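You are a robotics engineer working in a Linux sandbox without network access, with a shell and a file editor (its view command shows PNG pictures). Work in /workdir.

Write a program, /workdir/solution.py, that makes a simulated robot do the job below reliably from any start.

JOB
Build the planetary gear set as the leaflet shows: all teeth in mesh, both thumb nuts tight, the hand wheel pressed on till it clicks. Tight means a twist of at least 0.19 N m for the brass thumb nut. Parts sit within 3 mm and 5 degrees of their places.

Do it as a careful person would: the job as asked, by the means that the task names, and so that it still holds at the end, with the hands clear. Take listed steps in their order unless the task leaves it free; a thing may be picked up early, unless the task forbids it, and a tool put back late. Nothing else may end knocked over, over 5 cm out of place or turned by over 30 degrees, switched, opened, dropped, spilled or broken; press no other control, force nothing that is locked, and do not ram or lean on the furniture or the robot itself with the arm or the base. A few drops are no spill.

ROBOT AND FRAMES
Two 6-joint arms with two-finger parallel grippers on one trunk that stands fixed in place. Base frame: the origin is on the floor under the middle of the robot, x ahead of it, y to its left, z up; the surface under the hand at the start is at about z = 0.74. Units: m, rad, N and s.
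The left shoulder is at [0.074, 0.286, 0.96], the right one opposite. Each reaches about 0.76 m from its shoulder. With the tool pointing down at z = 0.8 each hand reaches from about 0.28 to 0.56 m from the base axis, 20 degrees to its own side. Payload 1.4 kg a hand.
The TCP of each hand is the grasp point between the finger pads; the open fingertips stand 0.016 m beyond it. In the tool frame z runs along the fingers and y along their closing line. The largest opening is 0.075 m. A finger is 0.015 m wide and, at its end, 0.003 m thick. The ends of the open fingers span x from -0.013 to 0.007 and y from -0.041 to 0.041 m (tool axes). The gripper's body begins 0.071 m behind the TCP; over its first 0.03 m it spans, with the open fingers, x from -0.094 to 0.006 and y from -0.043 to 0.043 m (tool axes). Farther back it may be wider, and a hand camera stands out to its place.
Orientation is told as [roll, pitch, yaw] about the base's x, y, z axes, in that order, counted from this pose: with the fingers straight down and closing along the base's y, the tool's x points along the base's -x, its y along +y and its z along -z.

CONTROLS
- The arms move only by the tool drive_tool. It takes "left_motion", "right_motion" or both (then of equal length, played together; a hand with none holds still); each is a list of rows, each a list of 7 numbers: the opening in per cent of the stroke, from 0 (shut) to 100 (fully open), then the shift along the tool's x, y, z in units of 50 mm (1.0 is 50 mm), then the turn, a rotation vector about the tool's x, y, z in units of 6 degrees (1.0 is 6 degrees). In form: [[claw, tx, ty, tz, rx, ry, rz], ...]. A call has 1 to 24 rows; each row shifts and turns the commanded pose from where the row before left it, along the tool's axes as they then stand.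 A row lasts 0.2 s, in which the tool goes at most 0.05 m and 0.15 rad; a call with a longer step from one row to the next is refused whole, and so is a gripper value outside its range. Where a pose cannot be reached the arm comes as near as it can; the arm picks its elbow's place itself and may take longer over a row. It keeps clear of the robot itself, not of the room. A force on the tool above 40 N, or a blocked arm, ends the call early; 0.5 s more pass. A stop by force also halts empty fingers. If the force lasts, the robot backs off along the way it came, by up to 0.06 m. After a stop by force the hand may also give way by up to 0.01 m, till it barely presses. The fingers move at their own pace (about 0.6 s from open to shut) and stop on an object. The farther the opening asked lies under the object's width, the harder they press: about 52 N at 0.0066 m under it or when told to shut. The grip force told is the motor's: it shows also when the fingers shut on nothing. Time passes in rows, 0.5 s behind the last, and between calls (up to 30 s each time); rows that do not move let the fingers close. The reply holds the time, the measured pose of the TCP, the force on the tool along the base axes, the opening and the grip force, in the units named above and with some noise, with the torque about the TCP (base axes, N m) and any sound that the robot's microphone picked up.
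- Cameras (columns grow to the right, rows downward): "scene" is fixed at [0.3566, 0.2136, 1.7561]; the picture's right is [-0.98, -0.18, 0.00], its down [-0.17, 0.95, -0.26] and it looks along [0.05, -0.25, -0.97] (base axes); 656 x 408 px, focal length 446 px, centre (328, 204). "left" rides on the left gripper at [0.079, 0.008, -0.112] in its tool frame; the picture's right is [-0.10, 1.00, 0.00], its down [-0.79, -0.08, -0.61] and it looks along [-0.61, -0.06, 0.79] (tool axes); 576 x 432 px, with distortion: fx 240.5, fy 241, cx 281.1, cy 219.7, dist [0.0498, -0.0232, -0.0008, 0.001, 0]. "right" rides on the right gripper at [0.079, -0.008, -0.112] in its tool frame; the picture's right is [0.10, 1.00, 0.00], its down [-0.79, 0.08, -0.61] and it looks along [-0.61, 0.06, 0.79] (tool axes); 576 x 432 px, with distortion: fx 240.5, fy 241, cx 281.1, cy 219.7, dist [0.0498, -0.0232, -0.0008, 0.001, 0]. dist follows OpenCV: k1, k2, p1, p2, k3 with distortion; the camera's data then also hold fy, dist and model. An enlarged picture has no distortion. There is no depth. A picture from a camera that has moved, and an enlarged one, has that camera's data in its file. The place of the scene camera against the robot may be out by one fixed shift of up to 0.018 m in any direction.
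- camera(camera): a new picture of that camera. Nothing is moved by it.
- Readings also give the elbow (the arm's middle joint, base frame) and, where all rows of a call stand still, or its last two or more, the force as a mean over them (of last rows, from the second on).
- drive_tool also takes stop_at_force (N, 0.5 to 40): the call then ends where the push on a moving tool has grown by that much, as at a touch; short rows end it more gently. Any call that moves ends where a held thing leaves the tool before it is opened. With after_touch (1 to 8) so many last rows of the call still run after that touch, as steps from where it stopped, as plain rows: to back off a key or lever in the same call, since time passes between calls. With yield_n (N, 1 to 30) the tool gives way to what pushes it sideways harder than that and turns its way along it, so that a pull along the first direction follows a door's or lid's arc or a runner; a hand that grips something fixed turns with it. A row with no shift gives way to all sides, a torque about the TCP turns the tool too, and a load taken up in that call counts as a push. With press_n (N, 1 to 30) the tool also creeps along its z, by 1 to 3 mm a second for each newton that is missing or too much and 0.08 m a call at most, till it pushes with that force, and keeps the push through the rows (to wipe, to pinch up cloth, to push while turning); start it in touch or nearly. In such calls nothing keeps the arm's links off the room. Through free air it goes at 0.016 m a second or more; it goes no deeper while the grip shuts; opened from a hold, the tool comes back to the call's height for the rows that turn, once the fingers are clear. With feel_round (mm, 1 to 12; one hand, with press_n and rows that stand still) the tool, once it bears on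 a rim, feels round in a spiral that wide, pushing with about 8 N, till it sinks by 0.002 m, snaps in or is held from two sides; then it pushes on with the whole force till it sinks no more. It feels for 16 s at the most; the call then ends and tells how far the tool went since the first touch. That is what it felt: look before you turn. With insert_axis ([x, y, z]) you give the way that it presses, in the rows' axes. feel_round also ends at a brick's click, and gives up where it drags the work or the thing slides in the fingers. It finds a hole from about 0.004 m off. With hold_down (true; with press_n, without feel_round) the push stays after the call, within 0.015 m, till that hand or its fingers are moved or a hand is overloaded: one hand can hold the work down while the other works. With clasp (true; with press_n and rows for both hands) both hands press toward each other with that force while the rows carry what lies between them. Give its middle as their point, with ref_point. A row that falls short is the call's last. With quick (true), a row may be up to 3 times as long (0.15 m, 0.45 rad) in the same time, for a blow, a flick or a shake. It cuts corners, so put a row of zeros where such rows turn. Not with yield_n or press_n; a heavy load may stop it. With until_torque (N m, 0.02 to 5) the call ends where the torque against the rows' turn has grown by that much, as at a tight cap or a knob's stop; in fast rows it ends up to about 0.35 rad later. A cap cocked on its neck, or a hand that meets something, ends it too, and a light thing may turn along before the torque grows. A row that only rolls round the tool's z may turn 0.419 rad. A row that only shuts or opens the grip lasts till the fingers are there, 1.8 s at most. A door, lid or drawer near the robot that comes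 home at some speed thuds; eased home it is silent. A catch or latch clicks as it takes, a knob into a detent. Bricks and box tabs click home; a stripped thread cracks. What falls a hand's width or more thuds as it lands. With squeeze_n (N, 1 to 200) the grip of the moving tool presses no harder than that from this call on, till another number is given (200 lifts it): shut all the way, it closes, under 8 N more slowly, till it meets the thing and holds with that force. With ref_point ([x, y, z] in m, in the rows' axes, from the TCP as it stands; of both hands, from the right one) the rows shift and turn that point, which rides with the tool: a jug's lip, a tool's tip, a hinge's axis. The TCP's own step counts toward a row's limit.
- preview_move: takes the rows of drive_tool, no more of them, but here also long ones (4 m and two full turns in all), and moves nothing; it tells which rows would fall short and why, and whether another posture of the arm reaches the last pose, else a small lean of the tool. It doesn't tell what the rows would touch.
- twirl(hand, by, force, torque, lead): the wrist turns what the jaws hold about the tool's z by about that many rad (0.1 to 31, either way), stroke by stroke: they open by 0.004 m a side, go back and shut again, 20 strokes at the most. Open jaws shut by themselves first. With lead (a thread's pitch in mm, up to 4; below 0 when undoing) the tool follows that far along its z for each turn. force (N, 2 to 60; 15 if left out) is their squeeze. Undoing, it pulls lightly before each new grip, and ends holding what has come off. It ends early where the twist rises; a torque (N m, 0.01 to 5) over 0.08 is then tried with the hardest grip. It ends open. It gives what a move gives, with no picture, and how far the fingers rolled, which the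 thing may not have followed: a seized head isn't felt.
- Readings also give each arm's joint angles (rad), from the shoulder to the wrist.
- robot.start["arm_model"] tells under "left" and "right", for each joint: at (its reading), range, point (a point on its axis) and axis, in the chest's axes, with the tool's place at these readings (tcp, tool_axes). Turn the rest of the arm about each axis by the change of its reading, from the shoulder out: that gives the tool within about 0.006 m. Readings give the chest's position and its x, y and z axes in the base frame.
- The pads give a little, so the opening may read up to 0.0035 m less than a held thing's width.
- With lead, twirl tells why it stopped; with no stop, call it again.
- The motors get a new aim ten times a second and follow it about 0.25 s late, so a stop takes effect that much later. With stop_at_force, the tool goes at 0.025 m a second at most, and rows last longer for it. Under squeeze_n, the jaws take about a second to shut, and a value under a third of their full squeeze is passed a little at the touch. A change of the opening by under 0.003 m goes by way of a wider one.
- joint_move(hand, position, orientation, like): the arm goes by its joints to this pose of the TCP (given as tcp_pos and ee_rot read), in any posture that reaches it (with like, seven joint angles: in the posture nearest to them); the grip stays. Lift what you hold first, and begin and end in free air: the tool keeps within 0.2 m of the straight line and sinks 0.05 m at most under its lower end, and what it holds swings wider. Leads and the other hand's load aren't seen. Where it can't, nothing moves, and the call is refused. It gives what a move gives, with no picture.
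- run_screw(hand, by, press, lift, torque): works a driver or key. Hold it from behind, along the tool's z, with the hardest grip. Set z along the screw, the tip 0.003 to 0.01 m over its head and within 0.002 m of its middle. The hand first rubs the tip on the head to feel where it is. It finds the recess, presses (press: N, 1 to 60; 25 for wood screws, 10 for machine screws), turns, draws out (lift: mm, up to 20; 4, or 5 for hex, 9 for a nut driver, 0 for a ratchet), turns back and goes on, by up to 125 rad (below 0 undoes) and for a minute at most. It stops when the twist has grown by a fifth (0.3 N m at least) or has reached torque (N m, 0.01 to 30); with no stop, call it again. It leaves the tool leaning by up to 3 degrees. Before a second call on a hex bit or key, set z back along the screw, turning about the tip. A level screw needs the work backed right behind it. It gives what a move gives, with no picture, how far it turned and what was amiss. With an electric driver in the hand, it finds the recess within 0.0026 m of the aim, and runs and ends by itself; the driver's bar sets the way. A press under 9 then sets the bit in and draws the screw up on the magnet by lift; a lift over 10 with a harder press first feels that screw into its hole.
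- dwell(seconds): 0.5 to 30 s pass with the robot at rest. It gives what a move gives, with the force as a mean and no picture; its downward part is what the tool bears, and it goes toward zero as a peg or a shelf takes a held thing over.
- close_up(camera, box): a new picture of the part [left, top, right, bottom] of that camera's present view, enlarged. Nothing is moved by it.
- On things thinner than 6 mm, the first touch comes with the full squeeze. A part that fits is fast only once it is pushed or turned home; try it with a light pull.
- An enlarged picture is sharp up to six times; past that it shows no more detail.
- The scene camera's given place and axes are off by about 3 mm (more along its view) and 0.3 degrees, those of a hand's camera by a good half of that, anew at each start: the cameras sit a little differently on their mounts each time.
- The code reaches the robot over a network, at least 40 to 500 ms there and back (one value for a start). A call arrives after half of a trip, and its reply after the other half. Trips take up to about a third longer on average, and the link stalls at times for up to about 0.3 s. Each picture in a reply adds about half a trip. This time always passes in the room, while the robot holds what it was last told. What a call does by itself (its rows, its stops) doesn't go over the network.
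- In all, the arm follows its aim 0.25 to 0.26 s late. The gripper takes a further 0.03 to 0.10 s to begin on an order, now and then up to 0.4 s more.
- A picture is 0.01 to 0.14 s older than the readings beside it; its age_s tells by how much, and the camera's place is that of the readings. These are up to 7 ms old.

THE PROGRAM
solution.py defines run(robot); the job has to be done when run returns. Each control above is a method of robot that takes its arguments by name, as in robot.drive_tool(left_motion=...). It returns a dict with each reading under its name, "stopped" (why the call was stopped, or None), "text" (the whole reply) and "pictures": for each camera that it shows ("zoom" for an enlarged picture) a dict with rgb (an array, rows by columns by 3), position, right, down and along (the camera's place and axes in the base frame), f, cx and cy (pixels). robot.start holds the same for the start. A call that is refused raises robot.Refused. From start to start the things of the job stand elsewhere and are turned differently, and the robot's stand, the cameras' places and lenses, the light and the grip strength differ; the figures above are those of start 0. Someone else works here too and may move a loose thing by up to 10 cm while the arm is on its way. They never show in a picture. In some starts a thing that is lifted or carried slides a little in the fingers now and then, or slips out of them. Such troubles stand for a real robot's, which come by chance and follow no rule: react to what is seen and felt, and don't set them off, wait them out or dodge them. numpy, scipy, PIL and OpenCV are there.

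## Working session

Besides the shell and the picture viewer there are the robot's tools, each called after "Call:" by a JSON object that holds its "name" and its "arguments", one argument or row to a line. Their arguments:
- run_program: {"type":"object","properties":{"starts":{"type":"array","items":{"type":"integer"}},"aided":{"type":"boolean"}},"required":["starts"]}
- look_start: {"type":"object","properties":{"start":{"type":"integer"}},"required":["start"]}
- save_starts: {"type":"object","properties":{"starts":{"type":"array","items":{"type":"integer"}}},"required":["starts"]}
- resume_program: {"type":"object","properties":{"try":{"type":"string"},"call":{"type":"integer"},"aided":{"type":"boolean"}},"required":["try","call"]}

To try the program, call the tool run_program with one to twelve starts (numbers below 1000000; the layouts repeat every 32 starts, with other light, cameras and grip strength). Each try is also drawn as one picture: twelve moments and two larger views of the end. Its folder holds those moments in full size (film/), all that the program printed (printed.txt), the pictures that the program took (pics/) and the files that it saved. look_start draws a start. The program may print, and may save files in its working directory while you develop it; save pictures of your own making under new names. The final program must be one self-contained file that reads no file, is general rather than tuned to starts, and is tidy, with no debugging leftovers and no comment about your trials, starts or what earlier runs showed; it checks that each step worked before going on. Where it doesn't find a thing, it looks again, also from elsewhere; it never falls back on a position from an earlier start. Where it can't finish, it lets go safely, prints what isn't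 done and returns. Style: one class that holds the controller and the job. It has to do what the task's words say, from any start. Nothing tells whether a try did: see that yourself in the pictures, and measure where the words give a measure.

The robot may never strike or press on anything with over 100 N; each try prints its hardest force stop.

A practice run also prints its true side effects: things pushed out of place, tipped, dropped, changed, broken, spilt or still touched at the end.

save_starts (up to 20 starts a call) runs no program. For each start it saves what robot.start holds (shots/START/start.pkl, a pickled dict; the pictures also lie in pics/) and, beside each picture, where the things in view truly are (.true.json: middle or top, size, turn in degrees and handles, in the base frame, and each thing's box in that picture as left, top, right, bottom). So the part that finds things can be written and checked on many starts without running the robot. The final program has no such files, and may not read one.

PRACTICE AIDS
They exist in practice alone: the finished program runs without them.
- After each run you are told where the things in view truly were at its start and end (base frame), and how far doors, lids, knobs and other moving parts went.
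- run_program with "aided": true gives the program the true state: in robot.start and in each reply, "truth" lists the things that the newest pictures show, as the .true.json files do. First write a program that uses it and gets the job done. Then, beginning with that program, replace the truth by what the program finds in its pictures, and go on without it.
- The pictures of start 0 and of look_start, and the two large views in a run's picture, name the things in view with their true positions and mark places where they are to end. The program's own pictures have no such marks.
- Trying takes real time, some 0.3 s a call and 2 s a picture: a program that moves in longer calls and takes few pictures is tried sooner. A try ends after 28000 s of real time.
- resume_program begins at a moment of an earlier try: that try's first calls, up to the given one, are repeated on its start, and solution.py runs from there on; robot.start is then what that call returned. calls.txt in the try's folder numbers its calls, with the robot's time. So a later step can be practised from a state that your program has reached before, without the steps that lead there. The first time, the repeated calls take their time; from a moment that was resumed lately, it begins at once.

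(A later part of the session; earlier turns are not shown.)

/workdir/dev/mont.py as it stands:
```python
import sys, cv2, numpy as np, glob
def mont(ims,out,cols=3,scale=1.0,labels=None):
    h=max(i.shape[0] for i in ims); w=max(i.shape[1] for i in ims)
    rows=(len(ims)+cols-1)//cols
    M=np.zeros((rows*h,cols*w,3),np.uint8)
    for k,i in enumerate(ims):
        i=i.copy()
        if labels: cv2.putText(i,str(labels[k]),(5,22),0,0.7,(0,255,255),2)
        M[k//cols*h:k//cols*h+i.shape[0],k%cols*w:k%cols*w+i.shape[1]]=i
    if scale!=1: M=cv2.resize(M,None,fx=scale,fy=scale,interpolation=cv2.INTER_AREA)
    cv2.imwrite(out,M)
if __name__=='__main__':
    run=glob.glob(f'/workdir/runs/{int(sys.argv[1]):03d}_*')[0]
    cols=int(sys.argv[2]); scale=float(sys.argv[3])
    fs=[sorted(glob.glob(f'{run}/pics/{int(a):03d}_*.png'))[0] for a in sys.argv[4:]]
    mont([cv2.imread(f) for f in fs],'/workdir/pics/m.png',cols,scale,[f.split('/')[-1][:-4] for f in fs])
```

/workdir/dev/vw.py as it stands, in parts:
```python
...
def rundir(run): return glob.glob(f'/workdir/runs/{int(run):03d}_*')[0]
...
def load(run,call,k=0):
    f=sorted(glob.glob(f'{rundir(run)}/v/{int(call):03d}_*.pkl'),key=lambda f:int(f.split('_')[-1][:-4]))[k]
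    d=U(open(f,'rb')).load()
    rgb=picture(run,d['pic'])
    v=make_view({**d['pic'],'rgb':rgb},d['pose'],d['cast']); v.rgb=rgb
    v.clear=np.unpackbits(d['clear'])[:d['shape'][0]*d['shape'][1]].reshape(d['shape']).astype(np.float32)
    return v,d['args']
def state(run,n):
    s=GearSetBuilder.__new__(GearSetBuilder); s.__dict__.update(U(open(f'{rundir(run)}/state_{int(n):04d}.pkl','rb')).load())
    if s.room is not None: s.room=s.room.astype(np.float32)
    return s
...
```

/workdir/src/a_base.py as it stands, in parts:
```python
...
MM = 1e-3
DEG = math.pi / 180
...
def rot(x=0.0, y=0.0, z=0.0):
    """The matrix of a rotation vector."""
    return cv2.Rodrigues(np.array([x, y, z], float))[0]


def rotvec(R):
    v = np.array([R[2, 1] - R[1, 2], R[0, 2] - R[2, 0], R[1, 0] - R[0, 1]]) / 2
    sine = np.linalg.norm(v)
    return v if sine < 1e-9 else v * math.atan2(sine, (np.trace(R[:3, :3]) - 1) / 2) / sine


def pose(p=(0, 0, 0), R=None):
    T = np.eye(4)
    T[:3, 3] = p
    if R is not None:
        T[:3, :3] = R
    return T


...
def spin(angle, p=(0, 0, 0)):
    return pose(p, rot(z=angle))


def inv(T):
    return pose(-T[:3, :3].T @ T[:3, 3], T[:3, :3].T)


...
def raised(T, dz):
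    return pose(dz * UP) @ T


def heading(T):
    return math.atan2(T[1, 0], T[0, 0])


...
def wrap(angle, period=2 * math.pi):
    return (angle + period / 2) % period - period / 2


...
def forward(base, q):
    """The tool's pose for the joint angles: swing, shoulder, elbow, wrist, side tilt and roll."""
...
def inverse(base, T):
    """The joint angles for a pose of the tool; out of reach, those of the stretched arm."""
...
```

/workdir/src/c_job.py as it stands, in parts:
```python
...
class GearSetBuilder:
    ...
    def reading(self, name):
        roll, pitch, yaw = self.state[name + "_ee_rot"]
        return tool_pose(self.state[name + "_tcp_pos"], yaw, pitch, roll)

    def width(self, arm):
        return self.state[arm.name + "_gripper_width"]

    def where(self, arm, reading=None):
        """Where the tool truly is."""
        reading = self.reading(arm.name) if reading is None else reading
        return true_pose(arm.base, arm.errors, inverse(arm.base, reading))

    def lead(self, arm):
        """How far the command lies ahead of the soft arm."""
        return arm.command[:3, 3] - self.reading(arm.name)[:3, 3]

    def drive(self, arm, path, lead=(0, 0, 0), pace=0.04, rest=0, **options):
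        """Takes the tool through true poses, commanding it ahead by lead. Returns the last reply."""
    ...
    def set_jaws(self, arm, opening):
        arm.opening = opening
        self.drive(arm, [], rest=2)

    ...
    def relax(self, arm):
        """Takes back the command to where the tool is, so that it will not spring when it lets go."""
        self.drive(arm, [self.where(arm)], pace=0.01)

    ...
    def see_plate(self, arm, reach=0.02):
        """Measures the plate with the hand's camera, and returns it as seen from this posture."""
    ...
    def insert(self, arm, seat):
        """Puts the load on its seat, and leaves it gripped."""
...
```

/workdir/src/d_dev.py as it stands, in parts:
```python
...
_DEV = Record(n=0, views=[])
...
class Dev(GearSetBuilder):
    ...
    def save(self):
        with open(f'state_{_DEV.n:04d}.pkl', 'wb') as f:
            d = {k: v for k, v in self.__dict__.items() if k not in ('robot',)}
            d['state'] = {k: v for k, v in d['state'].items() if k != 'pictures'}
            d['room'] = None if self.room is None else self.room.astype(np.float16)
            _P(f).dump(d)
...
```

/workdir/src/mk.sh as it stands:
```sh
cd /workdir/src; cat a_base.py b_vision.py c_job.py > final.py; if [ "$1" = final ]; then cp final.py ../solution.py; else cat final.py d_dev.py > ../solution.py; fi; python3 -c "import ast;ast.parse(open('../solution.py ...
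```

Call:
{"name": "resume_program", "arguments": {
  "try": "013_start0",
  "call": 559
}}

```text
start 0: the program ran to its end; ended at 849 s after 57 calls; force stops 0; side effects: gears nut is still touched; picture: runs/014_start0/film.png
truly, at the start (base frame, m): gear plate middle [0.478, -0.077, 0.77], turned 70.0 degrees; sun gear middle [0.441, 0.101, 0.764], turned 158.0 degrees; planet gear middle [0.426, -0.295, 0.752], turned -76.0 degrees; planet gear middle [0.641, -0.191, 0.752], turned -30.0 degrees; planet gear middle [0.346, -0.325, 0.752], turned -142.0 degrees; planet gear middle [0.668, -0.292, 0.752], turned -38.0 degrees; ring gear middle [0.582, 0.19, 0.751], turned 152.0 degrees; spacer sleeve middle [0.445, 0.32, 0.754], turned 40.0 degrees; spacer sleeve middle [0.382, 0.163, 0.754], turned 104.0 degrees; gear bridge middle [0.32, -0.161, 0.744], turned -83.0 degrees; brass thumb nut middle [0.573, -0.335, 0.747], turned -37.0 degrees; brass thumb nut middle [0.627, -0.117, 0.747], turned -166.0 degrees; hand wheel middle [0.527, -0.269, 0.748], turned -8.0 degrees
truly, at the end (base frame, m): gear plate middle [0.4, -0.042, 0.77], turned 91.0 degrees; sun gear middle [0.401, -0.042, 0.776], turned 59.0 degrees; planet gear middle [0.426, -0.067, 0.764], turned -42.0 degrees; planet gear middle [0.425, -0.016, 0.764], turned 77.0 degrees; planet gear middle [0.375, -0.017, 0.764], turned -100.0 degrees; planet gear middle [0.375, -0.067, 0.764], turned 19.0 degrees; ring gear middle [0.4, -0.042, 0.763], turned 162.0 degrees; spacer sleeve middle [0.402, -0.128, 0.766], turned 74.0 degrees; gear bridge middle [0.4, -0.042, 0.784], turned -89.0 degrees; brass thumb nut middle [0.401, -0.128, 0.798], turned -114.0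 degrees; brass thumb nut middle [0.627, -0.117, 0.747], turned -166.0 degrees; hand wheel middle [0.527, -0.269, 0.748], turned -8.0 degrees; gear set leaflet middle [0.842, -0.138, 0.873], turned -95.0 degrees
.3 -0.6 -5.9] F [0.3, -1.7, 0.3] M [0.08, 0.17, 0.04] w 24.2
turn 2.2 z 3.0 yaw -174 lead [ 0.5 -0.1 -5.4] F [0.3, 0.7, 1.9] M [0.07, 0.02, 0.04] w 24.2
turn 3.3 z 2.6 yaw 123 lead [ 1.3 -0.8 -5.1] F [-1.2, -1.3, 1.7] M [-0.05, 0.01, 0.05] w 24.2
   [587] thumb nut 0.99/153 d [-1.8 -0.4  0.2] r [ 0.6  0.9 -0.6] at (404.4 -126.4 792.1 yaw -53.9 lean 0.7)
open z 3.1 yaw 123 lead [ 0.   0.3 -0.5] F [0.9, 0.0, -0.7] M [0.01, 0.01, -0.02] w 36.2
back z 1.4 yaw -49 lead [ 1.8 -0.8  0.1] F [0.6, 0.0, 0.4] M [-0.01, -0.01, -0.02] w 36.2
   [591] thumb nut 0.93/215 d [-0.7 -0.3  1.5] r [-0.1  0.2 -5.6] at (404.9 -127.3 792.2 yaw 126.1 lean 0.3)
[591-592] settle err [-0.5  0.  -0.9] 0.4 lead [ 2.2 -0.8 -0.3] cpu 0.0
shut z 2.2 yaw -49 lead [ 2.1 -1.1 -0.7] F [0.2, 0.9, 0.1] M [-0.03, -0.01, 0.0] w 24.3
STATE 593
turn 1.1 z 1.8 yaw -111 lead [-0.1 -0.5 -5.6] F [1.1, 0.1, 0.3] M [-0.01, 0.27, -0.01] w 24.3
turn 2.2 z 1.5 yaw -174 lead [-0.2 -0.2 -5.4] F [1.3, -0.5, 2.3] M [0.16, 0.07, -0.01] w 24.3
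turn 3.3 z 1.4 yaw 123 lead [ 0.6  1.  -5.4] F [-0.3, -1.2, 2.6] M [0.15, -0.09, -0.03] w 24.3
   [597] thumb nut 0.97/148 d [-1.5  0.7  0.3] r [0.5 1.  0.1] at (404.2 -127.1 791.7 yaw -62.2 lean 0.6)
open z 1.5 yaw 123 lead [ 0.3 -0.1 -0.1] F [0.7, 0.2, 0.3] M [-0.04, 0.04, 0.01] w 35.9
back z -0.0 yaw -49 lead [ 1.9 -0.3  0.4] F [0.4, -0.2, -0.5] M [-0.01, -0.01, -0.02] w 35.9
   [601] thumb nut 0.96/221 d [-0.9 -1.1  2.3] r [-0.1  0.2  6.2] at (404.7 -128.1 791.8 yaw 137.9 lean 0.2)
[601-604] settle err [1.1 1.3 0.8] 0.1 lead [ 1.3 -2.4 -1.5] cpu 0.0
shut z 2.2 yaw -49 lead [ 2.2 -1.3 -1.6] F [0.5, 0.4, 1.0] M [0.05, -0.01, 0.01] w 24.5
STATE 605
turn 1.1 z 2.5 yaw -111 lead [ 0.  -0.5 -6.3] F [0.8, -1.0, 0.0] M [-0.01, 0.26, 0.04] w 24.5
turn 2.2 z 1.6 yaw -174 lead [-0.5  0.5 -5.3] F [1.4, -0.7, 3.0] M [0.08, 0.06, 0.0] w 24.5
turn 3.3 z 1.6 yaw 123 lead [ 0.6  0.8 -5.4] F [0.6, -0.2, 2.3] M [-0.01, 0.05, -0.01] w 24.5
   [609] thumb nut 0.99/153 d [-2.4  0.1  0. ] r [0.5 1.  0. ] at (404.2 -127.0 791.1 yaw -50.8 lean 0.7)
open z 1.8 yaw 123 lead [ 1.2 -0.3 -0.2] F [0.2, 0.3, 0.3] M [0.01, -0.01, 0.0] w 35.4
back z 1.3 yaw -49 lead [ 1.6 -1.1 -0.7] F [1.5, 0.5, -1.6] M [0.02, 0.04, -0.03] w 35.4
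   [613] thumb nut 0.95/220 d [-0.7 -0.7  1.8] r [-0.1  0.2 -2.3] at (404.8 -127.7 791.4 yaw 129.4 lean 0.3)
[613-615] settle err [0.2 0.2 0.7] 0.3 lead [ 2.5 -1.1 -0.6] cpu 0.0
shut z 2.6 yaw -49 lead [ 2.8 -0.9 -0.9] F [-0.4, 0.3, 0.5] M [-0.04, 0.01, -0.03] w 24.8
STATE 616
```

```bash
cd /workdir; cut -c1-220 runs/014_start0/printed.txt
```

```text
turn 1.1 z 3.3 yaw -111 lead [ 0.6 -0.7 -5.7] F [0.7, -1.1, 0.6] M [0.05, 0.23, 0.02] w 24.5
turn 2.2 z 2.9 yaw -174 lead [ 1.1 -0.6 -5.5] F [0.5, -1.0, 2.1] M [0.11, -0.05, 0.04] w 24.5
turn 3.3 z 3.0 yaw 123 lead [ 1.  -0.2 -5.5] F [-0.2, -0.3, 2.6] M [-0.02, -0.19, 0.01] w 24.5
   [563] thumb nut 0.99/153 d [-0.  -0.4  1.2] r [ 0.4 -0.2 -0. ] at (404.7 -127.4 792.5 yaw -56.5 lean 0.3)
open z 3.1 yaw 123 lead [ 1.  -0.8 -0.1] F [0.0, -0.5, 0.9] M [0.01, 0.01, -0.02] w 36.4
back z 2.0 yaw -49 lead [ 1.6 -0.  -0.1] F [0.2, 0.6, -0.6] M [0.0, 0.0, 0.0] w 36.4
   [567] thumb nut 0.96/222 d [-1.   0.3  2.3] r [-0.1  0.2 -8.1] at (404.6 -126.8 793.3 yaw 123.5 lean 0.2)
[567-570] settle err [1.2 0.9 0.4] 0.3 lead [ 1.3 -2.3 -2. ] cpu 0.0
shut z 3.2 yaw -49 lead [ 2.1 -1.7 -1.8] F [0.0, 0.5, 0.4] M [0.02, -0.02, -0.02] w 24.5
STATE 571
turn 1.1 z 3.0 yaw -111 lead [ 0.5 -0.3 -5.8] F [-0.7, -0.8, 0.2] M [-0.01, 0.22, 0.02] w 24.5
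turn 2.2 z 2.8 yaw -174 lead [ 0.8  0.  -5.6] F [0.2, -0.4, 2.4] M [0.04, -0.05, 0.03] w 24.5
turn 3.3 z 2.6 yaw 123 lead [ 0.8 -0.7 -5.5] F [-0.1, -1.0, 3.1] M [0.05, -0.25, -0.02] w 24.5
   [575] thumb nut 0.98/151 d [-2.  -0.   0.1] r [0.4 1.1 0.2] at (404.6 -126.9 792.8 yaw -64.6 lean 0.8)
open z 2.8 yaw 123 lead [ 0.8 -0.4 -0.2] F [0.1, 0.5, 0.3] M [0.02, 0.01, -0.01] w 35.4
back z 1.1 yaw -49 lead [ 1.4 -0.6  0.4] F [0.1, -0.5, 0.2] M [0.01, -0.03, 0.0] w 35.4
   [579] thumb nut 0.96/220 d [-0.8 -0.5  2.3] r [-0.1  0.2  3.5] at (404.8 -127.5 792.9 yaw 135.2 lean 0.2)
[579-582] settle err [0.7 0.6 1.1] 0.4 lead [ 2.4 -1.7 -0.3] cpu 0.0
shut z 3.6 yaw -49 lead [ 2.4 -1.4 -0.2] F [-0.1, 0.7, 0.9] M [-0.02, -0.05, -0.01] w 24.2
STATE 583
turn 1.1 z 3.5 yaw -111 lead [ 0.3 -0.6 -5.9] F [0.3, -1.7, 0.3] M [0.08, 0.17, 0.04] w 24.2
turn 2.2 z 3.0 yaw -174 lead [ 0.5 -0.1 -5.4] F [0.3, 0.7, 1.9] M [0.07, 0.02, 0.04] w 24.2
turn 3.3 z 2.6 yaw 123 lead [ 1.3 -0.8 -5.1] F [-1.2, -1.3, 1.7] M [-0.05, 0.01, 0.05] w 24.2
   [587] thumb nut 0.99/153 d [-1.8 -0.4  0.2] r [ 0.6  0.9 -0.6] at (404.4 -126.4 792.1 yaw -53.9 lean 0.7)
open z 3.1 yaw 123 lead [ 0.   0.3 -0.5] F [0.9, 0.0, -0.7] M [0.01, 0.01, -0.02] w 36.2
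back z 1.4 yaw -49 lead [ 1.8 -0.8  0.1] F [0.6, 0.0, 0.4] M [-0.01, -0.01, -0.02] w 36.2
   [591] thumb nut 0.93/215 d [-0.7 -0.3  1.5] r [-0.1  0.2 -5.6] at (404.9 -127.3 792.2 yaw 126.1 lean 0.3)
[591-592] settle err [-0.5  0.  -0.9] 0.4 lead [ 2.2 -0.8 -0.3] cpu 0.0
shut z 2.2 yaw -49 lead [ 2.1 -1.1 -0.7] F [0.2, 0.9, 0.1] M [-0.03, -0.01, 0.0] w 24.3
STATE 593
turn 1.1 z 1.8 yaw -111 lead [-0.1 -0.5 -5.6] F [1.1, 0.1, 0.3] M [-0.01, 0.27, -0.01] w 24.3
turn 2.2 z 1.5 yaw -174 lead [-0.2 -0.2 -5.4] F [1.3, -0.5, 2.3] M [0.16, 0.07, -0.01] w 24.3
turn 3.3 z 1.4 yaw 123 lead [ 0.6  1.  -5.4] F [-0.3, -1.2, 2.6] M [0.15, -0.09, -0.03] w 24.3
   [597] thumb nut 0.97/148 d [-1.5  0.7  0.3] r [0.5 1.  0.1] at (404.2 -127.1 791.7 yaw -62.2 lean 0.6)
open z 1.5 yaw 123 lead [ 0.3 -0.1 -0.1] F [0.7, 0.2, 0.3] M [-0.04, 0.04, 0.01] w 35.9
back z -0.0 yaw -49 lead [ 1.9 -0.3  0.4] F [0.4, -0.2, -0.5] M [-0.01, -0.01, -0.02] w 35.9
   [601] thumb nut 0.96/221 d [-0.9 -1.1  2.3] r [-0.1  0.2  6.2] at (404.7 -128.1 791.8 yaw 137.9 lean 0.2)
[601-604] settle err [1.1 1.3 0.8] 0.1 lead [ 1.3 -2.4 -1.5] cpu 0.0
shut z 2.2 yaw -49 lead [ 2.2 -1.3 -1.6] F [0.5, 0.4, 1.0] M [0.05, -0.01, 0.01] w 24.5
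STATE 605
turn 1.1 z 2.5 yaw -111 lead [ 0.  -0.5 -6.3] F [0.8, -1.0, 0.0] M [-0.01, 0.26, 0.04] w 24.5
turn 2.2 z 1.6 yaw -174 lead [-0.5  0.5 -5.3] F [1.4, -0.7, 3.0] M [0.08, 0.06, 0.0] w 24.5
turn 3.3 z 1.6 yaw 123 lead [ 0.6  0.8 -5.4] F [0.6, -0.2, 2.3] M [-0.01, 0.05, -0.01] w 24.5
   [609] thumb nut 0.99/153 d [-2.4  0.1  0. ] r [0.5 1.  0. ] at (404.2 -127.0 791.1 yaw -50.8 lean 0.7)
open z 1.8 yaw 123 lead [ 1.2 -0.3 -0.2] F [0.2, 0.3, 0.3] M [0.01, -0.01, 0.0] w 35.4
back z 1.3 yaw -49 lead [ 1.6 -1.1 -0.7] F [1.5, 0.5, -1.6] M [0.02, 0.04, -0.03] w 35.4
   [613] thumb nut 0.95/220 d [-0.7 -0.7  1.8] r [-0.1  0.2 -2.3] at (404.8 -127.7 791.4 yaw 129.4 lean 0.3)
[613-615] settle err [0.2 0.2 0.7] 0.3 lead [ 2.5 -1.1 -0.6] cpu 0.0
shut z 2.6 yaw -49 lead [ 2.8 -0.9 -0.9] F [-0.4, 0.3, 0.5] M [-0.04, 0.01, -0.03] w 24.8
STATE 616
```

```bash
cd /workdir; cat > src/cfg.py <<'EOF'
STATE='/workdir/runs/014_start0/state_0616.pkl'
def main(d):
    arm=d.arms[d.armi]; T=d.T
    axis=pose((T@arm.load.pose)[:3,3])
    def rep(tag):
        w=d.where(arm); print(tag,'z',round((w-T)[2,3]*1e3,1),'yaw',round(heading(w)/DEG,1),'lag',round(wrap(heading(arm.command)-heading(d.reading(arm.name)))/DEG,1),'lead',d.lead(arm)*1e3,'F',d.state[arm.name+'_contact_force'],'M',d.state[arm.name+'_moment'],'w',round(d.width(arm)*1e3,1))
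    def about(a,h): return raised(axis@spin(-a)@inv(axis)@T,h)
    for stroke in range(10):
        h=(d.where(arm)-T)[2,3]
        r=d.drive(arm,[about(b,h-4*MM) for b in np.linspace(0,3.3,25)[1:]],until_torque=0.12); rep(f'turn')
        if r['stopped']:
            d.save(); print('STATE',_DEV.n); print(r['text'])
            a=wrap(heading(T)-heading(d.where(arm))-1.6)+1.6
            for i in range(12):
                a+=0.05
                if a>3.55: break
                d.drive(arm,[about(a,h-4*MM)],rest=4); rep(f'{a:.2f}')
                if i%3==2: d.see_plate(arm)
            break
        h=(d.where(arm)-T)[2,3]
        d.relax(arm); d.set_jaws(arm,0.036)
        d.drive(arm,[about(b,h) for b in np.linspace(3.3,0,24)[1:]],rest=1)
        d.set_jaws(arm,0)
        d.save(); print('STATE',_DEV.n)
EOF
sh src/mk.sh
```

```text
(no output)
```

Call:
{"name": "resume_program", "arguments": {
  "try": "014_start0",
  "call": 616
}}

```text
start 0: the program ran to its end; ended at 968 s after 48 calls; force stops 0; side effects: gears nut is still touched; picture: runs/015_start0/film.png
truly, at the start (base frame, m): gear plate middle [0.478, -0.077, 0.77], turned 70.0 degrees; sun gear middle [0.441, 0.101, 0.764], turned 158.0 degrees; planet gear middle [0.426, -0.295, 0.752], turned -76.0 degrees; planet gear middle [0.641, -0.191, 0.752], turned -30.0 degrees; planet gear middle [0.346, -0.325, 0.752], turned -142.0 degrees; planet gear middle [0.668, -0.292, 0.752], turned -38.0 degrees; ring gear middle [0.582, 0.19, 0.751], turned 152.0 degrees; spacer sleeve middle [0.445, 0.32, 0.754], turned 40.0 degrees; spacer sleeve middle [0.382, 0.163, 0.754], turned 104.0 degrees; gear bridge middle [0.32, -0.161, 0.744], turned -83.0 degrees; brass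 thumb nut middle [0.573, -0.335, 0.747], turned -37.0 degrees; brass thumb nut middle [0.627, -0.117, 0.747], turned -166.0 degrees; hand wheel middle [0.527, -0.269, 0.748], turned -8.0 degrees
truly, at the end (base frame, m): gear plate middle [0.398, -0.042, 0.77], turned 88.0 degrees; sun gear middle [0.399, -0.042, 0.776], turned 56.0 degrees; planet gear middle [0.423, -0.068, 0.764], turned -45.0 degrees; planet gear middle [0.424, -0.017, 0.764], turned 75.0 degrees; planet gear middle [0.374, -0.016, 0.764], turned -103.0 degrees; planet gear middle [0.372, -0.066, 0.764], turned 16.0 degrees; ring gear middle [0.398, -0.042, 0.763], turned 159.0 degrees; spacer sleeve middle [0.401, 0.044, 0.766], turned -22.0 degrees; spacer sleeve middle [0.396, -0.128, 0.766], turned 72.0 degrees; gear bridge middle [0.399, -0.042, 0.784], turned -92.0 degrees; brass thumb nut middle [0.396, -0.128, 0.795], turned 80.0 degrees; brass thumb nut middle [0.627, -0.117, 0.747], turned -166.0 degrees; hand wheel middle [0.527, -0.269, 0.748], turned -8.0 degrees; gear set leaflet middle [0.842, -0.138, 0.873], turned -95.0 degrees
7, 0.5903, 0.9496]
left_ee_rot: [0.037, -0.002, 1.306]
left_contact_force: [0.3, 0.0, -0.3]
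left_moment: [0.01, 0.01, 0.0]
left_gripper_width: 0.0258
left_gripper_force: 0.0
left_joint angles: [-1.3, 0.278, 0.0, 1.628, 1.236, 1.607, 0.005]
left_elbow: [0.0867, 0.3878, 1.2132]
right_tcp_pos: [0.4001, -0.1332, 0.8085]
right_ee_rot: [-0.001, 0.042, 0.763]
right_contact_force: [-3.2, 0.4, -0.1]
right_moment: [-0.06, -0.21, 0.02]
right_gripper_width: 0.0241
right_gripper_force: 52.4
right_joint angles: [0.492, 0.756, 0.0, 1.485, 0.939, 1.583, -0.271]
right_elbow: [0.2365, -0.2038, 1.1526]
right joints allow a turn about the tool's z of: [2.443, -1.745]
chest position: [-0.0, 0.0001, 0.9599]
chest axes: [[1.0, 0.0, 0.0], [0.0, 1.0, 0.0], [0.0, 0.0, 1.0]]
stopped in row 12 (right hand): the torque grew by the amount asked; the commanded pose is now the measured one
1.62 z -0.5 yaw -140.4 lag -1.0 lead [ 3.1  0.9 -3.4] F [-2.5, 0.2, 1.3] M [-0.14, -0.14, 0.08] w 24.1
1.67 z -0.5 yaw -142.7 lag -1.6 lead [ 3.1  0.8 -3.4] F [-1.8, -0.4, 0.8] M [-0.11, -0.14, 0.12] w 24.1
1.72 z -0.5 yaw -145.6 lag -1.6 lead [ 3.   0.8 -3.4] F [-0.8, -0.5, 1.2] M [-0.08, 0.02, 0.12] w 24.1
   [652] plate 0.89/207 d [-0.5 -2.3 -0.3] r [-0.1 -0.1 -2.8] at (402.5 -43.3 739.7 yaw 88.9 lean 0.2)
1.77 z -0.5 yaw -148.1 lag -2.0 lead [ 3.   0.8 -3.5] F [0.1, -0.4, 1.8] M [-0.06, 0.1, 0.12] w 24.1
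1.82 z -0.5 yaw -150.8 lag -2.1 lead [ 3.   0.8 -3.5] F [0.2, -0.6, 2.4] M [0.11, 0.08, 0.15] w 24.1
1.87 z -0.4 yaw -153.5 lag -2.3 lead [ 2.9  0.8 -3.5] F [1.2, 0.9, 1.1] M [0.11, 0.11, 0.19] w 24.1
   [656] plate 0.89/196 d [ 0.4 -0.3 -0.3] r [-0.1 -0.1 -0. ] at (403.0 -43.6 739.7 yaw 88.8 lean 0.1)
1.92 z -0.5 yaw -156.3 lag -2.4 lead [ 2.8  0.8 -3.5] F [1.1, -0.2, 1.9] M [0.13, 0.1, 0.19] w 24.1
1.97 z -0.5 yaw -158.8 lag -2.6 lead [ 2.8  0.9 -3.4] F [0.9, 0.5, 2.2] M [0.06, 0.1, 0.24] w 24.1
2.02 z -0.5 yaw -161.6 lag -2.7 lead [ 2.4  0.8 -3.4] F [-1.5, -1.3, 1.1] M [0.2, 0.03, 0.24] w 24.1
   [660] plate 0.89/197 d [-0.1 -0.2 -0.2] r [-0.   0.  -0.1] at (402.8 -43.8 739.8 yaw 88.8 lean 0.0)
2.07 z -0.5 yaw -164.2 lag -3.0 lead [ 2.4  0.8 -3.4] F [-1.1, -0.7, 1.6] M [0.05, 0.07, 0.25] w 24.1
2.12 z -0.6 yaw -167.1 lag -3.0 lead [ 3.4  0.3 -3.4] F [-0.7, -1.5, 1.3] M [0.22, 0.04, 0.29] w 24.1
2.17 z -0.6 yaw -169.3 lag -3.7 lead [ 3.2  0.3 -3.4] F [0.0, -0.9, 1.2] M [0.27, 0.07, 0.37] w 24.1
   [664] plate 0.90/228 d [ 0.   0.4 -0.1] r [-0.1  0.  -0.8] at (402.8 -43.3 739.9 yaw 88.0 lean 0.1)
```

```bash
cd /workdir; cut -c1-220 runs/015_start0/printed.txt | head -45
```

```text
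turn z 1.5 yaw 122.4 lag -0.0 lead [-0.1  0.7 -3.1] F [-0.5, -1.3, 0.0] M [0.06, -0.07, 0.01] w 24.5
STATE 621
turn z 1.2 yaw 122.5 lag -0.1 lead [ 1.2  0.2 -3.5] F [1.6, -1.1, 3.4] M [0.13, 0.05, 0.03] w 24.7
STATE 626
turn z 0.5 yaw 122.2 lag 0.2 lead [ 1.3  0.9 -3.2] F [-1.7, -1.2, 1.6] M [0.04, -0.07, -0.03] w 24.4
STATE 632
turn z 0.2 yaw 123.2 lag -0.8 lead [ 1.6  0.6 -3.4] F [-1.4, -1.9, 1.2] M [0.37, -0.39, 0.07] w 24.1
STATE 637
turn z 0.2 yaw 122.7 lag -0.3 lead [ 2.5  0.7 -3.8] F [0.9, -2.8, 2.6] M [0.25, -0.21, 0.01] w 24.5
STATE 642
turn z -0.2 yaw 122.4 lag -0.0 lead [ 2.4  0.1 -3.3] F [2.1, 0.0, 1.6] M [-0.02, 0.17, 0.02] w 24.5
STATE 647
   [648] !! stopped in row 12 (right hand): the torque grew by the amount asked; the commanded pose is now the measured one | ["right joints allow a turn about the tool's z of: [2.443, -1.745]", 'stopped in row 12 (right
turn z -0.3 yaw -138.6 lag 0.0 lead [0. 0. 0.] F [-3.2, 0.4, -0.1] M [-0.06, -0.21, 0.02] w 24.1
STATE 648
clock: 947.1
left_tcp_pos: [0.1347, 0.5903, 0.9496]
left_ee_rot: [0.037, -0.002, 1.306]
left_contact_force: [0.3, 0.0, -0.3]
left_moment: [0.01, 0.01, 0.0]
left_gripper_width: 0.0258
left_gripper_force: 0.0
left_joint angles: [-1.3, 0.278, 0.0, 1.628, 1.236, 1.607, 0.005]
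left_elbow: [0.0867, 0.3878, 1.2132]
right_tcp_pos: [0.4001, -0.1332, 0.8085]
right_ee_rot: [-0.001, 0.042, 0.763]
right_contact_force: [-3.2, 0.4, -0.1]
right_moment: [-0.06, -0.21, 0.02]
right_gripper_width: 0.0241
right_gripper_force: 52.4
right_joint angles: [0.492, 0.756, 0.0, 1.485, 0.939, 1.583, -0.271]
right_elbow: [0.2365, -0.2038, 1.1526]
right joints allow a turn about the tool's z of: [2.443, -1.745]
chest position: [-0.0, 0.0001, 0.9599]
chest axes: [[1.0, 0.0, 0.0], [0.0, 1.0, 0.0], [0.0, 0.0, 1.0]]
stopped in row 12 (right hand): the torque grew by the amount asked; the commanded pose is now the measured one
1.62 z -0.5 yaw -140.4 lag -1.0 lead [ 3.1  0.9 -3.4] F [-2.5, 0.2, 1.3] M [-0.14, -0.14, 0.08] w 24.1
1.67 z -0.5 yaw -142.7 lag -1.6 lead [ 3.1  0.8 -3.4] F [-1.8, -0.4, 0.8] M [-0.11, -0.14, 0.12] w 24.1
1.72 z -0.5 yaw -145.6 lag -1.6 lead [ 3.   0.8 -3.4] F [-0.8, -0.5, 1.2] M [-0.08, 0.02, 0.12] w 24.1
   [652] plate 0.89/207 d [-0.5 -2.3 -0.3] r [-0.1 -0.1 -2.8] at (402.5 -43.3 739.7 yaw 88.9 lean 0.2)
1.77 z -0.5 yaw -148.1 lag -2.0 lead [ 3.   0.8 -3.5] F [0.1, -0.4, 1.8] M [-0.06, 0.1, 0.12] w 24.1
1.82 z -0.5 yaw -150.8 lag -2.1 lead [ 3.   0.8 -3.5] F [0.2, -0.6, 2.4] M [0.11, 0.08, 0.15] w 24.1
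1.87 z -0.4 yaw -153.5 lag -2.3 lead [ 2.9  0.8 -3.5] F [1.2, 0.9, 1.1] M [0.11, 0.11, 0.19] w 24.1
   [656] plate 0.89/196 d [ 0.4 -0.3 -0.3] r [-0.1 -0.1 -0. ] at (403.0 -43.6 739.7 yaw 88.8 lean 0.1)
1.92 z -0.5 yaw -156.3 lag -2.4 lead [ 2.8  0.8 -3.5] F [1.1, -0.2, 1.9] M [0.13, 0.1, 0.19] w 24.1
```

```bash
cd /workdir; cat > src/cfg.py <<'EOF'
STATE='/workdir/runs/015_start0/state_0648.pkl'
def main(d):
    arm=d.arms[d.armi]; T=d.where(arm); log=[]
    rng=np.random.default_rng(0)
    for i in range(36):
        dep=[0,10,20,30,40,30,20,10,0][i//4]
        x=np.r_[rng.normal(0,2+dep/8,2),-dep]*MM
        G=pose(T[:3,3]+x,rot(*rng.normal(0,1.5*DEG,3))@T[:3,:3])
        d.drive(arm,[G],pace=0.005,rest=2)
        log.append((inverse(arm.base,arm.command),inverse(arm.base,d.reading(arm.name)),d.state[arm.name+'_contact_force'],d.state[arm.name+'_moment']))
    _pk.dump(log,open('log.pkl','wb'))
EOF
sh src/mk.sh
```

```text
(no output)
```

Call:
{"name": "resume_program", "arguments": {
  "try": "015_start0",
  "call": 648
}}

```text
start 0: the program ran to its end; ended at 997 s after 36 calls; force stops 0; side effects: gears nut is still touched; picture: runs/016_start0/film.png
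truly, at the start (base frame, m): gear plate middle [0.478, -0.077, 0.77], turned 70.0 degrees; sun gear middle [0.441, 0.101, 0.764], turned 158.0 degrees; planet gear middle [0.426, -0.295, 0.752], turned -76.0 degrees; planet gear middle [0.641, -0.191, 0.752], turned -30.0 degrees; planet gear middle [0.346, -0.325, 0.752], turned -142.0 degrees; planet gear middle [0.668, -0.292, 0.752], turned -38.0 degrees; ring gear middle [0.582, 0.19, 0.751], turned 152.0 degrees; spacer sleeve middle [0.445, 0.32, 0.754], turned 40.0 degrees; spacer sleeve middle [0.382, 0.163, 0.754], turned 104.0 degrees; gear bridge middle [0.32, -0.161, 0.744], turned -83.0 degrees; brass thumb nut middle [0.573, -0.335, 0.747], turned -37.0 degrees; brass thumb nut middle [0.627, -0.117, 0.747], turned -166.0 degrees; hand wheel middle [0.527, -0.269, 0.748], turned -8.0 degrees
truly, at the end (base frame, m): gear plate middle [0.398, -0.044, 0.771], turned 89.0 degrees; sun gear middle [0.398, -0.044, 0.776], turned 57.0 degrees; planet gear middle [0.423, -0.07, 0.764], turned -44.0 degrees; planet gear middle [0.424, -0.019, 0.764], turned 75.0 degrees; planet gear middle [0.373, -0.018, 0.764], turned -102.0 degrees; planet gear middle [0.372, -0.069, 0.764], turned 17.0 degrees; ring gear middle [0.398, -0.045, 0.763], turned 160.0 degrees; spacer sleeve middle [0.397, -0.13, 0.766], turned 72.0 degrees; gear bridge middle [0.398, -0.044, 0.784], turned -91.0 degrees; brass thumb nut middle [0.396, -0.13, 0.795], turned 109.0 degrees; brass thumb nut middle [0.627, -0.117, 0.747], turned -166.0 degrees; hand wheel middle [0.527, -0.269, 0.748], turned -8.0 degrees; gear set leaflet middle [0.842, -0.138, 0.873], turned -95.0 degrees
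```

```bash
cd /workdir; cat > /tmp/t4.py <<'EOF'
import sys; sys.path.insert(0,'/workdir/dev')
from vw import *
np.set_printoptions(precision=3)
log=pickle.load(open(rundir(16)+'/log.pkl','rb')); base=np.array([0.06,-0.3,0.96])
X=[];Y=[]
for qc,q,F,M in log:
    T=forward(base,q); J=[]
    for e in np.eye(6)*1e-4:
        T2=forward(base,q+e); J.append(np.r_[(T2-T)[:3,3],rotvec(T2[:3,:3]@T[:3,:3].T)]/1e-4)
    X.append(qc-q); Y.append(-np.array(J)@np.r_[F,M])
X=np.array(X);Y=np.array(Y)
for j in range(6):
    A=np.c_[X[:,j],np.ones(len(X))]; c=np.linalg.lstsq(A,Y[:,j],rcond=None)[0]; print(j,c,np.std(Y[:,j]-A@c).round(3),np.std(Y[:,j]).round(3))
for l in log[::2]: print(np.round((l[0]-l[1])/DEG,1),l[2],l[3])
EOF
python3 /tmp/t4.py
```

```text
0 [48.357  0.113] 0.225 0.348
1 [73.746  0.176] 0.565 2.008
2 [61.257  0.391] 0.412 0.928
3 [10.064 -0.067] 0.25 0.463
4 [ 5.902 -0.004] 0.091 0.13
5 [5.856 0.011] 0.04 0.082
[-0.4 -0.2  0.2 -0.2  0.7 -0.3] [-0.3, 1.5, -0.4] [-0.15, -0.08, -0.02]
[ 0.4  0.4 -0.5  0.5 -1.8 -0.9] [-0.6, -1.9, 0.2] [0.37, 0.22, 0.0]
[ 0.2  1.3  0.1 -1.4  0.  -0. ] [-1.6, -1.4, 4.0] [0.11, -0.04, 0.03]
[-0.3  1.2  0.4 -0.8  0.7 -0.3] [0.3, 0.6, 3.2] [-0.05, -0.05, 0.02]
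[-0.   2.1  1.1 -2.8  2.  -1.1] [0.1, 0.6, 9.1] [0.0, 0.06, 0.09]
[-0.7  2.   1.4 -3.1 -0.4 -0.6] [-1.0, 0.6, 7.7] [-0.08, 0.03, 0.13]
[-0.8  3.2  1.9 -4.   0.6  1.3] [-1.3, 1.2, 14.2] [-0.2, -0.05, -0.06]
[ 0.1  3.   1.8 -5.4  0.4  0.7] [0.5, 0.5, 13.4] [-0.08, 0.03, 0.01]
[-0.3  4.8  1.4 -5.4 -0.9 -0.5] [-2.4, 0.0, 16.8] [0.22, 0.08, 0.03]
[ 0.7  4.4  1.4 -6.2  0.7 -1. ] [0.2, -1.3, 17.5] [0.28, 0.34, 0.02]
[-0.   3.1  1.2 -5.2  0.6  0.6] [0.0, -1.0, 12.5] [0.09, 0.17, -0.07]
[-0.2  3.3  1.2 -3.5  0.8  0.2] [-1.5, -1.4, 11.4] [0.13, -0.06, -0.03]
[-0.   1.8  1.  -3.9 -0.1 -1. ] [1.0, -0.4, 9.3] [0.17, 0.27, 0.04]
[-0.2  2.1  0.8 -1.7  1.2  0.3] [-2.0, -0.4, 6.4] [-0.04, -0.15, -0.04]
[-0.3  1.2 -0.3 -0.7  0.6 -0.1] [-0.9, 0.1, 3.4] [-0.06, -0.14, 0.0]
[ 0.1  1.2 -0.2 -0.4 -0.9 -0.8] [1.0, -1.8, 3.7] [0.36, 0.22, 0.01]
[ 0.   0.1 -0.7  1.  -0.4  0.7] [-0.3, -0.3, -0.4] [0.04, 0.03, -0.02]
[-0.4 -0.4  0.1 -0.   1.   0.1] [0.6, 1.0, -0.2] [-0.17, 0.01, -0.02]
```

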